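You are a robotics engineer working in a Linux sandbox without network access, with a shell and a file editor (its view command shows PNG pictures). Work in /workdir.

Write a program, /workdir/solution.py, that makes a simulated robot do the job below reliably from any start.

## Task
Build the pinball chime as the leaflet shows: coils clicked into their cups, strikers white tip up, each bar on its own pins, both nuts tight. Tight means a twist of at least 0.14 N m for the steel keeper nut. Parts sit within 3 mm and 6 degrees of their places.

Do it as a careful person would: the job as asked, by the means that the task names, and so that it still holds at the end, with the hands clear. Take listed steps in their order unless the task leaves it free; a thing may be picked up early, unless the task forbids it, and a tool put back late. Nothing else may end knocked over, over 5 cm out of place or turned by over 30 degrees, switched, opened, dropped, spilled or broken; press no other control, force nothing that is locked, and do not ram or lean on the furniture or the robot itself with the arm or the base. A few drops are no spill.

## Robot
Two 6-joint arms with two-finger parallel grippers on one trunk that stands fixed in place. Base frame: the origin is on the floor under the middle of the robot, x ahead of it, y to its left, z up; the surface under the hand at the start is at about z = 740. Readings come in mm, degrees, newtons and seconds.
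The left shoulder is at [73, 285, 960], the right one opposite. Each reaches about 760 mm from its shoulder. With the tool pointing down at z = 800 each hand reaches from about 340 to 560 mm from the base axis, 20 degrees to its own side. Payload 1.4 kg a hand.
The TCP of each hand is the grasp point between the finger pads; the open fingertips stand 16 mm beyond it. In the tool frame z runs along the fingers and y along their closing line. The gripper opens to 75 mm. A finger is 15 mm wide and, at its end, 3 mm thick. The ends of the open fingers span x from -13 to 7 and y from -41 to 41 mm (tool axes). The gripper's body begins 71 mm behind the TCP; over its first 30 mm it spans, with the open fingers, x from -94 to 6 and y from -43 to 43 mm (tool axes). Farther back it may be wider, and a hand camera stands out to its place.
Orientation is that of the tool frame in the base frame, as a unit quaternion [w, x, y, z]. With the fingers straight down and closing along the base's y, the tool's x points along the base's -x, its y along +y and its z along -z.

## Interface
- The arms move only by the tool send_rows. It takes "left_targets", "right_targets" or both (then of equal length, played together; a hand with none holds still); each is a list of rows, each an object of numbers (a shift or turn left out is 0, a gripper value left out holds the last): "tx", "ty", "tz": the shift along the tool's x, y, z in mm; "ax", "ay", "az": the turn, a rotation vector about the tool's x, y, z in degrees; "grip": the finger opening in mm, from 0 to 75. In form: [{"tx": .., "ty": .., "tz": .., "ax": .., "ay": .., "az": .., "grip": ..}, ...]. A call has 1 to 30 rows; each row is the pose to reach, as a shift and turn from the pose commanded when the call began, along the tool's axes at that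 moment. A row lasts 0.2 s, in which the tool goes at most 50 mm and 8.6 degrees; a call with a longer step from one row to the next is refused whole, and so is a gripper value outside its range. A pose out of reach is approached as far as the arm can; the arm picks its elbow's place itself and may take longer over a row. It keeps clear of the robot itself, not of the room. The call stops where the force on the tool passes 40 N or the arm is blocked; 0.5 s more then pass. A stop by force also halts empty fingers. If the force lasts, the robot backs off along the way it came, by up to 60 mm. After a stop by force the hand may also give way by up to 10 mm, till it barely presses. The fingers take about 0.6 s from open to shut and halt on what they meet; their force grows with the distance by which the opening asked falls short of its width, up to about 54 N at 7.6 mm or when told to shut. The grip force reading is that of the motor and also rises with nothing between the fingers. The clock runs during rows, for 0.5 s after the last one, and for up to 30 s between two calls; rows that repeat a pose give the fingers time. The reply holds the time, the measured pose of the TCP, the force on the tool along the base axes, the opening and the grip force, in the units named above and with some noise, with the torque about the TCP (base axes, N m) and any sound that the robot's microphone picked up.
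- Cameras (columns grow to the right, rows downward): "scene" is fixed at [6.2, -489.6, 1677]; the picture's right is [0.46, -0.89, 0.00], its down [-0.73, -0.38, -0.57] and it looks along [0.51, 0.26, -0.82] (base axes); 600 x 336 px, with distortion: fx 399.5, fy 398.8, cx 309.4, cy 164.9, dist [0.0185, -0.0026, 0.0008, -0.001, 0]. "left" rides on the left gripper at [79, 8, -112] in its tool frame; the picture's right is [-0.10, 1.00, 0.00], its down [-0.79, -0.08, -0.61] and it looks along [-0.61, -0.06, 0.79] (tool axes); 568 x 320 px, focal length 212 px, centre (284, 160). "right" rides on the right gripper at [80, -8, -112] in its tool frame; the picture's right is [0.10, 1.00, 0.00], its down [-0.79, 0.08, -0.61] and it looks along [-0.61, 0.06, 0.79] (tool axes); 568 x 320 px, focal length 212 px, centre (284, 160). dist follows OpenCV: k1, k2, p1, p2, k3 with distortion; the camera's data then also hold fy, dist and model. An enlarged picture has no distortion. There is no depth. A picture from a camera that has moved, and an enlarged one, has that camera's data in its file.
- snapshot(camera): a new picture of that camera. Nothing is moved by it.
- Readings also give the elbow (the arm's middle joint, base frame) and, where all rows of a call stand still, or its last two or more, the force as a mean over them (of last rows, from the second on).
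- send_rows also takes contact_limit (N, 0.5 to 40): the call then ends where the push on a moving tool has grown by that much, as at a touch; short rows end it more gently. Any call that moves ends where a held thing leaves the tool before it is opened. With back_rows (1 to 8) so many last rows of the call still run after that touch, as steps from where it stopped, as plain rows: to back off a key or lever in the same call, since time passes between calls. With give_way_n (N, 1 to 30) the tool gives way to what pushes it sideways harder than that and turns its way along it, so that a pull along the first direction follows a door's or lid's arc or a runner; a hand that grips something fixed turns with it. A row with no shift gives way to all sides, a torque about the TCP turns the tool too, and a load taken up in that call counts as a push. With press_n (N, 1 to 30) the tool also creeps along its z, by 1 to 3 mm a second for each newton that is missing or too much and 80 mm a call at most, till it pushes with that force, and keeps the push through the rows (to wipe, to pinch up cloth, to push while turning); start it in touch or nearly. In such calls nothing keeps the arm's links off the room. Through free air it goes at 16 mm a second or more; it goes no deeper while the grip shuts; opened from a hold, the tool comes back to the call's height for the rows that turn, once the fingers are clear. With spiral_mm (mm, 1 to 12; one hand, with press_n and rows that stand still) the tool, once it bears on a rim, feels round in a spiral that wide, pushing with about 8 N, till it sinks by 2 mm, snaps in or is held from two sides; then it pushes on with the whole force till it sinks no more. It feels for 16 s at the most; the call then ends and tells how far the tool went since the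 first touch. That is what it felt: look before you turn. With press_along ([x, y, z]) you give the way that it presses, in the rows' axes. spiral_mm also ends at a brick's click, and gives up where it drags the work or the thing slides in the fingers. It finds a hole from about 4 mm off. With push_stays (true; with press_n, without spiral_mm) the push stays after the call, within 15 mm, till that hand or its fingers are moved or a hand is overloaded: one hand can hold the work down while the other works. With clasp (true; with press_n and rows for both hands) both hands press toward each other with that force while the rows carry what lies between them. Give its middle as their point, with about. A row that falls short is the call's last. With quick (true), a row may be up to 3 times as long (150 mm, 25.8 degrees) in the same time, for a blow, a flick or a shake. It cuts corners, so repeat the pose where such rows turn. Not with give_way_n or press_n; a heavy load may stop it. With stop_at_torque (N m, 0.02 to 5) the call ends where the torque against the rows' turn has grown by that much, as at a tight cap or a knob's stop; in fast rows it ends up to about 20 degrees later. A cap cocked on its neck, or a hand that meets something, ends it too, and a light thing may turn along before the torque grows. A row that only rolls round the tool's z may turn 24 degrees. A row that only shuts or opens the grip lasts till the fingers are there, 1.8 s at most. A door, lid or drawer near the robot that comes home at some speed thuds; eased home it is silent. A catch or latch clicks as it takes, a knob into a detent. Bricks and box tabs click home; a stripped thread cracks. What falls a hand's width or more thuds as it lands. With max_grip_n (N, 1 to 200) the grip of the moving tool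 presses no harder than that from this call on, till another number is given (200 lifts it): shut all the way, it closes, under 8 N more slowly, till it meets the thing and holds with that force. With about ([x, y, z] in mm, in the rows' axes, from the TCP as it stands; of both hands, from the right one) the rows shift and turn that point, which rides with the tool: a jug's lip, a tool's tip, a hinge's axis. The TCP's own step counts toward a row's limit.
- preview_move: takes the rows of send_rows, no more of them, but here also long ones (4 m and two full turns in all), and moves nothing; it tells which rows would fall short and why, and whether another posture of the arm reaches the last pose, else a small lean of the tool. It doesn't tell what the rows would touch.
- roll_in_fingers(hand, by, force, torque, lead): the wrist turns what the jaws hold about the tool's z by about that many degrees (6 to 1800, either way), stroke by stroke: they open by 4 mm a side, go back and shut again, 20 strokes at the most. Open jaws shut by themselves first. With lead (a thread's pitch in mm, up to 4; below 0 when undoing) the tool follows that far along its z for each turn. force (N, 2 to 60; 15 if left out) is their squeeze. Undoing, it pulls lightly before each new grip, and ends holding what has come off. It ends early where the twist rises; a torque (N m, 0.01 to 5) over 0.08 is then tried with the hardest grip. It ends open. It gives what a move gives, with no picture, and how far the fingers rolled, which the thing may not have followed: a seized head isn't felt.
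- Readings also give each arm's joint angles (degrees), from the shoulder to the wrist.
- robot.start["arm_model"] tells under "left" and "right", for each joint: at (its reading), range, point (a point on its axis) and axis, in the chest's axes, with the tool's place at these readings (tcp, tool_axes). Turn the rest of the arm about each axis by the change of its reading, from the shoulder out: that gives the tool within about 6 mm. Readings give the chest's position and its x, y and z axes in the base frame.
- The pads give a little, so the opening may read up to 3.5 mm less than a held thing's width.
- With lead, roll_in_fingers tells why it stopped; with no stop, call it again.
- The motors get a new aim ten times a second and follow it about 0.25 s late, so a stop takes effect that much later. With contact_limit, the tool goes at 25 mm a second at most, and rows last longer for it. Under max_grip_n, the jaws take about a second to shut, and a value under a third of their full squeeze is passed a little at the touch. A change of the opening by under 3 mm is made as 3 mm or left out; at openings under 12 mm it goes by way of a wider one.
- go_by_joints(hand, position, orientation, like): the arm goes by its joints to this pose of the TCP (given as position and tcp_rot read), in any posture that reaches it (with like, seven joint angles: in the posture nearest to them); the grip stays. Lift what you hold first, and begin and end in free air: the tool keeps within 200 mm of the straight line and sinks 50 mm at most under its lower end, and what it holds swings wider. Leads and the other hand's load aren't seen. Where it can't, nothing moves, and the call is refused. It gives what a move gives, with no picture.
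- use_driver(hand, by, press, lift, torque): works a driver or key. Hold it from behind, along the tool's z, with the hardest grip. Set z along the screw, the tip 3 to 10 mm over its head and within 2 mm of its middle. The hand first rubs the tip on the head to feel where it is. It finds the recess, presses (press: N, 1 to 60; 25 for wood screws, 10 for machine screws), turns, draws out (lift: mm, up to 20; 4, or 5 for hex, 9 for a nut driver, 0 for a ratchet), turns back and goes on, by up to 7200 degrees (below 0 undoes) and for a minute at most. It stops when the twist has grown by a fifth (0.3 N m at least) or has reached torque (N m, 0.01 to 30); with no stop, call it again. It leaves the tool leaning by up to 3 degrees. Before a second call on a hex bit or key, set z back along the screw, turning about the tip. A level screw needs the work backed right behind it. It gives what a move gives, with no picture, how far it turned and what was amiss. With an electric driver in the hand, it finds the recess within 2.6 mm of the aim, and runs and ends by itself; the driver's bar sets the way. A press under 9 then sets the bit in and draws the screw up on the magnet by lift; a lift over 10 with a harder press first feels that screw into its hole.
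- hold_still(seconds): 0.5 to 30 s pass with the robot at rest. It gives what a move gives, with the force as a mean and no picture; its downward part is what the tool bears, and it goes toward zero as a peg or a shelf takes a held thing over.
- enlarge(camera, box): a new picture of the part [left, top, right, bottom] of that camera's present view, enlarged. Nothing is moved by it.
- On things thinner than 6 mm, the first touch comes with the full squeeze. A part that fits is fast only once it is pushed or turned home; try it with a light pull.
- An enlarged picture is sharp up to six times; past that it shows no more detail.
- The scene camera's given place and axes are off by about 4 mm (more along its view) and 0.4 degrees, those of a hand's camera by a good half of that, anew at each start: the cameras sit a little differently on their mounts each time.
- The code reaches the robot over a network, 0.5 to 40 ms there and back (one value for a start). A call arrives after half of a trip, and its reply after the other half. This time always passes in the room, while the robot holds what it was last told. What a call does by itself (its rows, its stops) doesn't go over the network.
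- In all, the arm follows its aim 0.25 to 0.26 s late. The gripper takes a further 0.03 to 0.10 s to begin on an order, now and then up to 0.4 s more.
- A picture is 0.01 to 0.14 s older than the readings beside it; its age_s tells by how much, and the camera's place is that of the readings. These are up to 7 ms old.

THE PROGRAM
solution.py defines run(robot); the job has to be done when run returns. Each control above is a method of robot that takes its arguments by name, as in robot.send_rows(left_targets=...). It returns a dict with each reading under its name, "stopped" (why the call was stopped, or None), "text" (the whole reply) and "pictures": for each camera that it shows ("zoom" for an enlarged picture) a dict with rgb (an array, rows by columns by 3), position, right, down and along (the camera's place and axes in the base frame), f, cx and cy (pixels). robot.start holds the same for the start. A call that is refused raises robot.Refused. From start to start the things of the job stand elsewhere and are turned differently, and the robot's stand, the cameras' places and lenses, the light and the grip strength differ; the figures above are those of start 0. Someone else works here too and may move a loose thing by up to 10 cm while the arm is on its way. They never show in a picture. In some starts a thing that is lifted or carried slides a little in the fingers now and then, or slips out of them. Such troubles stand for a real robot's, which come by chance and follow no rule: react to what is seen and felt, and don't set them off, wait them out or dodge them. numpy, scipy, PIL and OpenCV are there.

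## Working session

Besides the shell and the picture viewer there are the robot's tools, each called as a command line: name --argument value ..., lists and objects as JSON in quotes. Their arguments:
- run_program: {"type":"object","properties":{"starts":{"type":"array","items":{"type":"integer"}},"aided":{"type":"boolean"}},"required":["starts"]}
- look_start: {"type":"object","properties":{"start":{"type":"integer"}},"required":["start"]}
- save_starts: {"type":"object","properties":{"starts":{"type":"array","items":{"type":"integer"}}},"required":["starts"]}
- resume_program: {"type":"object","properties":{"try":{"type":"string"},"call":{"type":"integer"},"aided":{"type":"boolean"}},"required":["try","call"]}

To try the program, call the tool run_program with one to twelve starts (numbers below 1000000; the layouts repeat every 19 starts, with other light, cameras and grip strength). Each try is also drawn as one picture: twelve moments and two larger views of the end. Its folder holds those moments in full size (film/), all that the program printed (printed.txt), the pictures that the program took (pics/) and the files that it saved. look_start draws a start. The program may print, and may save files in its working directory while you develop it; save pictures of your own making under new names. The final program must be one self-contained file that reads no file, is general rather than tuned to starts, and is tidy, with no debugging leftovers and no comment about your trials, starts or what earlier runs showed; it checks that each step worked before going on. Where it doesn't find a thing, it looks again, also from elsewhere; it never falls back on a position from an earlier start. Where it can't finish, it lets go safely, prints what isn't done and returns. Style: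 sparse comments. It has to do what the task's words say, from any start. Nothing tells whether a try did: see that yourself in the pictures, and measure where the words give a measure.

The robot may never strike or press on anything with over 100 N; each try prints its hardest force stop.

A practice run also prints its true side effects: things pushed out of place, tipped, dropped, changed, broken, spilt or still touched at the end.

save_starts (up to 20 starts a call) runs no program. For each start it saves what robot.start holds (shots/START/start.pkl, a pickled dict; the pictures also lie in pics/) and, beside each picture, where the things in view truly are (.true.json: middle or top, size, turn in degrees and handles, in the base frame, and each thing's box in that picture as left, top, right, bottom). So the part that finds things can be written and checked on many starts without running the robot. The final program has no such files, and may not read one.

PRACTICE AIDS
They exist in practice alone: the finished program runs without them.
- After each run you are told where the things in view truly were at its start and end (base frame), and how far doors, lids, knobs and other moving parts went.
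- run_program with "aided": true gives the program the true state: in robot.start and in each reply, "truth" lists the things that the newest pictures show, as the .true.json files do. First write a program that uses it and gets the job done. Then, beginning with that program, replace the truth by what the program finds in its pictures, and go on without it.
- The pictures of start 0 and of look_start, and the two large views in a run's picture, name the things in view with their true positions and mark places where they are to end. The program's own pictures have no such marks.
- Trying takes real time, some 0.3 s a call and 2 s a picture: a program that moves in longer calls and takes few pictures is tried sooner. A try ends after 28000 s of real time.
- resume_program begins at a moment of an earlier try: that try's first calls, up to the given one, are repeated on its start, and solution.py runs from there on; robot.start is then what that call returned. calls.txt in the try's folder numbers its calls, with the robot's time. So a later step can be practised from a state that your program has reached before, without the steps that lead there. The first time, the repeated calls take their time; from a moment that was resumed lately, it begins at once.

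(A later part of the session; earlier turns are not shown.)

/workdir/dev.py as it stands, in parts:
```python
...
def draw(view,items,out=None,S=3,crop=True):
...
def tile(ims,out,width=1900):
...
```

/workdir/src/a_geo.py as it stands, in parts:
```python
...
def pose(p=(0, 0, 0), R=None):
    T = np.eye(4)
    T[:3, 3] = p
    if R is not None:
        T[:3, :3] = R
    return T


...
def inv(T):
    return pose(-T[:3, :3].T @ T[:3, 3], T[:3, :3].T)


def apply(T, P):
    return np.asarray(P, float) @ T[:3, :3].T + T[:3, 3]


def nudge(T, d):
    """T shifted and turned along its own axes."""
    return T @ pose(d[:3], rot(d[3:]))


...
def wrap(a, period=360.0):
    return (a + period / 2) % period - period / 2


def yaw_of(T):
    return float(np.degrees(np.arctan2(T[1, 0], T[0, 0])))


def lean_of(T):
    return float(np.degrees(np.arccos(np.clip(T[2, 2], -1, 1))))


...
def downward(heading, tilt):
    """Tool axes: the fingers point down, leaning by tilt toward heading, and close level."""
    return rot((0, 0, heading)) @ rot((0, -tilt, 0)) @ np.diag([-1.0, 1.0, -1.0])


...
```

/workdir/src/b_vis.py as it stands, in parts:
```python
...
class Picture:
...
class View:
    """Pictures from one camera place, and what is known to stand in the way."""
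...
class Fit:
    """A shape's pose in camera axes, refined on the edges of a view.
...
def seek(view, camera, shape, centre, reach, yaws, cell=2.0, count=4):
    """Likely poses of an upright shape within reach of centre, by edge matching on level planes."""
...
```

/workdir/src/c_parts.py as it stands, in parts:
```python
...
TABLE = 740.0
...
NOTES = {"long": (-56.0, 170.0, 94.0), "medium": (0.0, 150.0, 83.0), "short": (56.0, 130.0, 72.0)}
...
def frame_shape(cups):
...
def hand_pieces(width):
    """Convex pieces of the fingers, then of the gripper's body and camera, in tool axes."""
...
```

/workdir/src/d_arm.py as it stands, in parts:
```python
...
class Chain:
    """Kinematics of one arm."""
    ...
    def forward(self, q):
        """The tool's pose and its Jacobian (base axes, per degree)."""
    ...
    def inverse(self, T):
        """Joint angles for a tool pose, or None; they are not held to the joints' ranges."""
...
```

View /workdir/tmp/a.png

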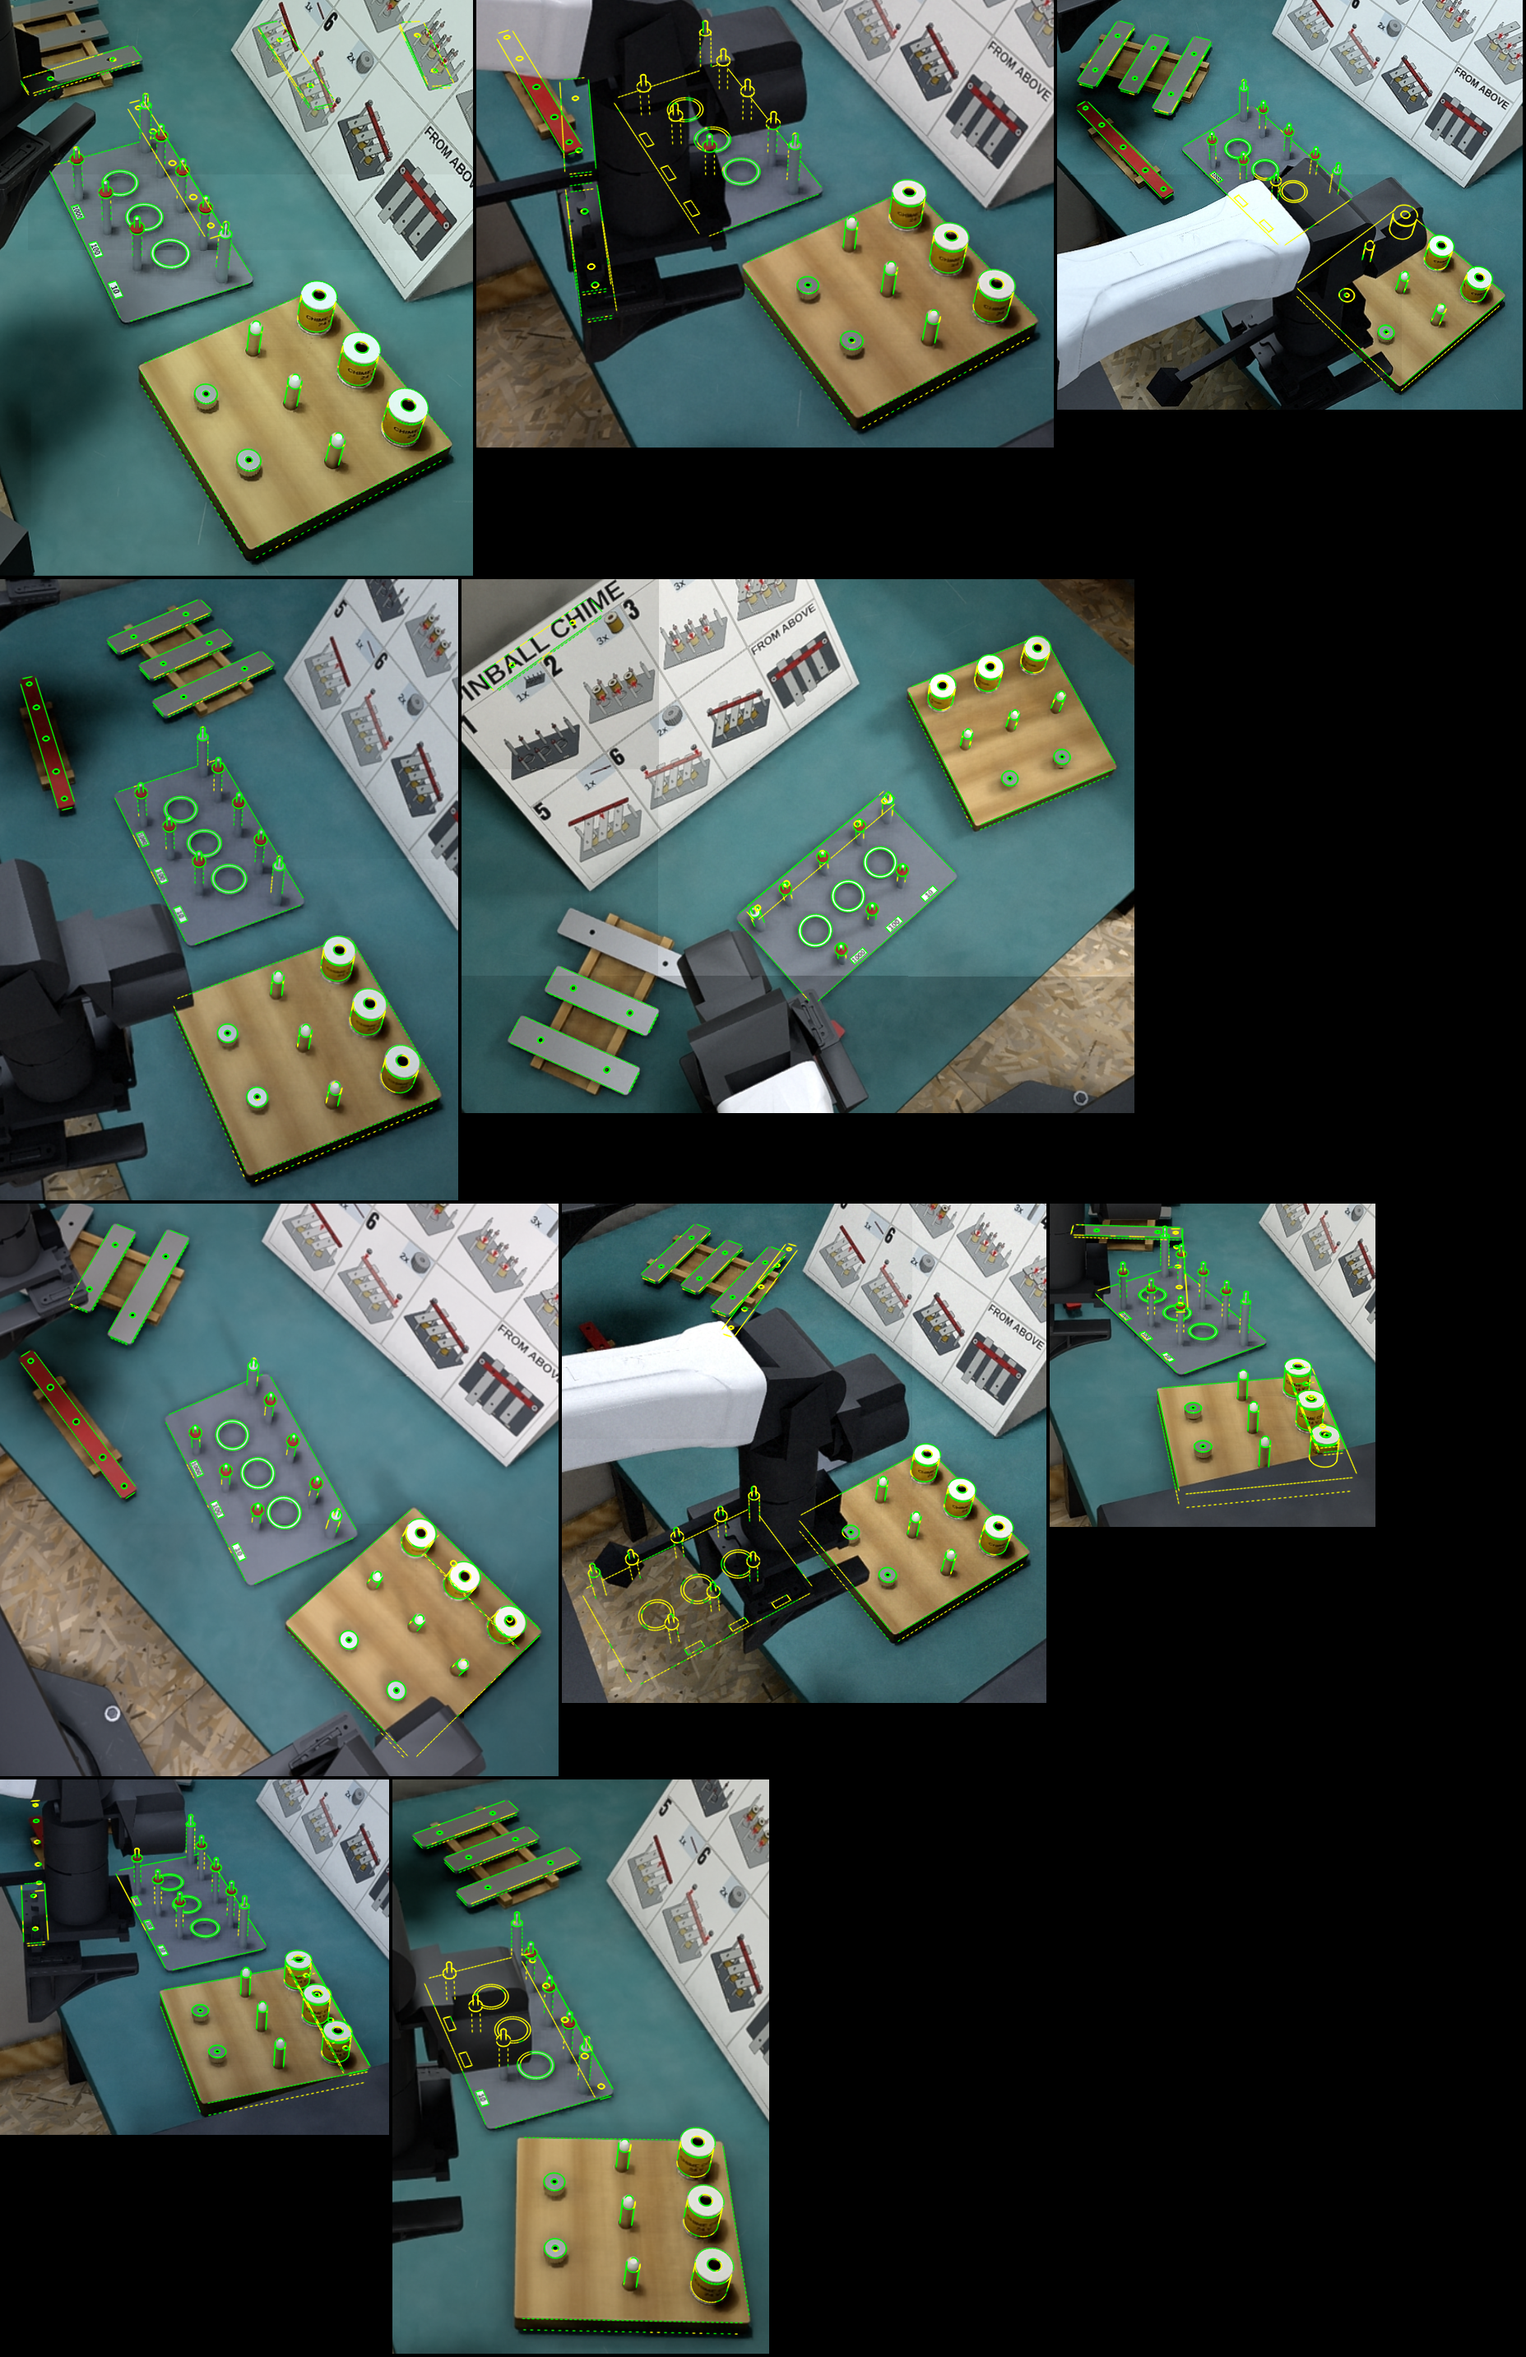

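```bash
cd /workdir; cat > s2.py <<'E'
from dev import *
import time
def veil(side):
    MN={'left':nudge(np.eye(4),[79.5,7.7,-111.9,-28.46,-31.37,91.78]),'right':nudge(np.eye(4),[79.5,-7.7,-111.9,-30.58,-27.73,81.1])}[side]
    out=[]
    for piece in hand_pieces(75)[:-1]:
        X=apply(inv(MN),piece);u=X[:,:2]/np.maximum(X[:,2:],5)
        u=(u[:,None]+0.015*np.array([(1,1),(1,-1),(-1,1),(-1,-1)])).reshape(-1,2);out.append(u[ConvexHull(u).vertices])
    return out
sh=frame_shape(NOTES);ims=[]
for d in sorted(glob.glob('runs/007_start*')):
    l=pickle.load(open(d+'/log.pkl','rb'))
    for h in ('left','right'):
        v=View([Picture(l['hands'][h])],veil(h));cam=v.pictures[0].pose;t0=time.time()
        c=seek(v,cam,sh,np.array([500,0,TABLE]),400,np.arange(0,360,4),4,4)
        fs=[Fit(v,sh,inv(cam)@T,(20,20,20,4,4,4),16) for T in c];k=int(np.argmax([f.score for f in fs]));T=cam@fs[k].T
        tr=[t for t in l['truth'] if t['name']=='chime frame']
        print(d,h,np.array([f.score for f in fs]),fs[k].count,np.r_[T[:2,3]-tr[0]['centre'][:2],T[2,3]-740,wrap(yaw_of(T)-tr[0]['yaw']),lean_of(T)],round(time.time()-t0,1))
        ims.append(draw(v,[(sh,fs[k].T)],S=1,crop=False))
tile(ims[:12],'tmp/a.png')
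E
python3 s2.py
```

```text
runs/007_start19 left [0.69 0.42 0.51 0.49] 771 [20.42  4.41  5.38  1.79  1.03] 1.4
runs/007_start19 right [0.72 0.41 0.43 0.27] 750 [-6.95 15.06 -4.64  1.32  2.08] 1.4
runs/007_start20 left [0.8  0.42 0.8  0.35] 531 [-10.    11.23 -15.78   0.16   3.54] 1.4
runs/007_start20 right [0.78 0.36 0.46 0.49] 786 [-3.56  1.79 -4.45  1.17  0.78] 1.4
runs/007_start21 left [0.84 0.21 0.21 0.32] 292 [ 0.6  -5.45 -0.03 -2.55  2.  ] 1.4
runs/007_start21 right [0.78 0.39 0.48 0.51] 748 [-3.1   8.53 -0.1  -1.61  2.81] 1.4
runs/007_start22 left [0.82 0.3  0.24 0.27] 279 [ 2.94 -2.43  6.36 -2.86  3.28] 1.3
runs/007_start22 right [0.77 0.42 0.4  0.42] 797 [-21.96   0.37 -18.54   1.42   3.67] 1.4
runs/007_start23 left [0.79 0.52 0.79 0.3 ] 294 [ 4.62  5.12 -0.32  2.93  0.9 ] 1.3
runs/007_start23 right [0.73 0.43 0.38 0.41] 797 [-22.55  17.6    0.58   2.93   1.07] 1.4
runs/007_start24 left [0.78 0.2  0.19 0.46] 315 [14.57 15.61 -0.6   3.98  1.5 ] 1.4
runs/007_start24 right [0.79 0.35 0.42 0.45] 785 [-14.41   3.36 -18.37   1.52   3.13] 1.4
runs/007_start25 left [0.8  0.17 0.23 0.2 ] 244 [14.38  1.87 14.81  0.3   3.66] 1.3
runs/007_start25 right [0.8  0.36 0.49 0.25] 668 [28.2  -4.57 17.44 -4.06  2.07] 1.4
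runs/007_start26 left [0.82 0.24 0.82 0.21] 275 [ 0.44 -6.85  1.5  -1.57  1.  ] 1.3
runs/007_start26 right [0.79 0.42 0.52 0.48] 780 [-8.25  7.28  3.7   2.03  1.08] 1.3
runs/007_start27 left [0.82 0.2  0.22 0.2 ] 240 [ 4.44 -9.86  5.96 -0.31  2.08] 1.3
runs/007_start27 right [0.77 0.37 0.47 0.5 ] 770 [-5.9  11.23  7.96  1.61  1.68] 1.3
runs/007_start28 left [0.78 0.77 0.36 0.78] 362 [21.74 -8.57 20.37  0.5   4.85] 1.3
runs/007_start28 right [0.8  0.48 0.36 0.5 ] 787 [-7.93  5.52  3.17  1.44  0.4 ] 1.3
```

View /workdir/tmp/a.png

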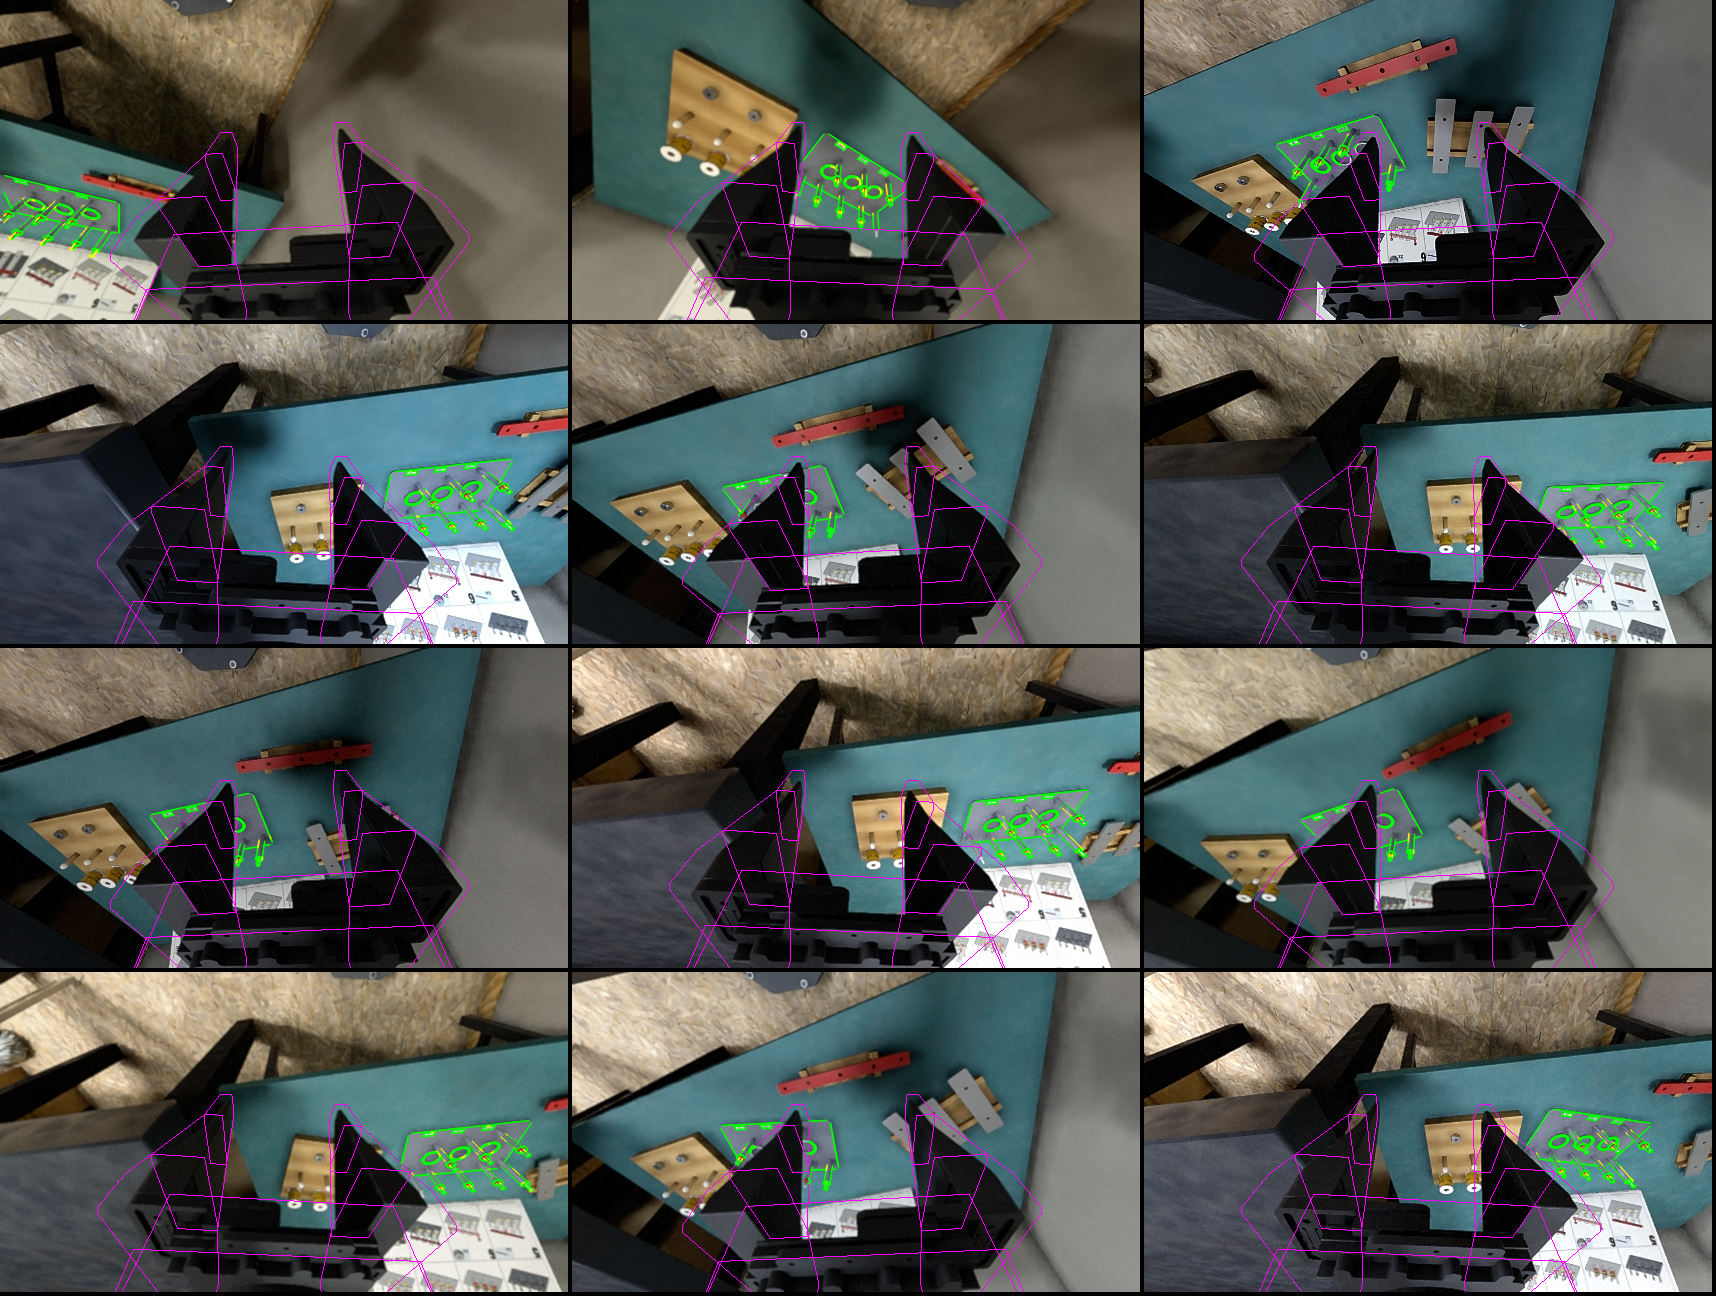

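```bash
cd /workdir; cat > k2.py <<'E'
from dev import *
import time
s=pickle.load(open('shots/2/start.pkl','rb'))
c=Chain(s['arm_model']['left'],np.array(s['chest position']))
print(c.zero,c.range,c.points,c.axes,c.tool,sep='\n')
for p in ((480,150,800),(700,0,800)):
    t=time.time()
    for i in range(20): q=c.inverse(pose(p,downward(10,10)))
    print(q,(time.time()-t)/20)
T,J=c.forward(np.array([0,40,70,70,90,0.]));print(T)
E
python3 k2.py
```

```text
[30.55 14.67 91.9  73.4  89.66 30.39]
[[-148.  173.]
 [ -88.  118.]
 [   2.  175.]
 [ -88.   88.]
 [   2.  178.]
 [-118.  118.]]
[[  60.   300.1  919.1]
 [  77.2  289.9  960. ]
 [ 134.8  255.9 1215.4]
 [ 351.8  127.9 1203. ]
 [ 385.8  107.8 1129. ]
 [ 351.7  127.7 1093.7]]
[[ 0.    0.   -1.  ]
 [ 0.51  0.86  0.  ]
 [ 0.51  0.86  0.  ]
 [ 0.51  0.86  0.  ]
 [ 0.86 -0.51  0.  ]
 [ 0.    0.01  1.  ]]
[[ -1.     0.    -0.   307.3 ]
 [  0.     1.    -0.01 127.1 ]
 [  0.    -0.01  -1.   962.8 ]
 [  0.     0.     0.     1.  ]]
[18.77 47.17 78.68 45.35 94.8  28.4 ] 0.0006269097328186035
None 0.00352938175201416
[[ -1.     0.    -0.   456.36]
 [  0.     1.    -0.   300.07]
 [  0.    -0.    -1.   894.46]
 [  0.     0.     0.     1.  ]]
```

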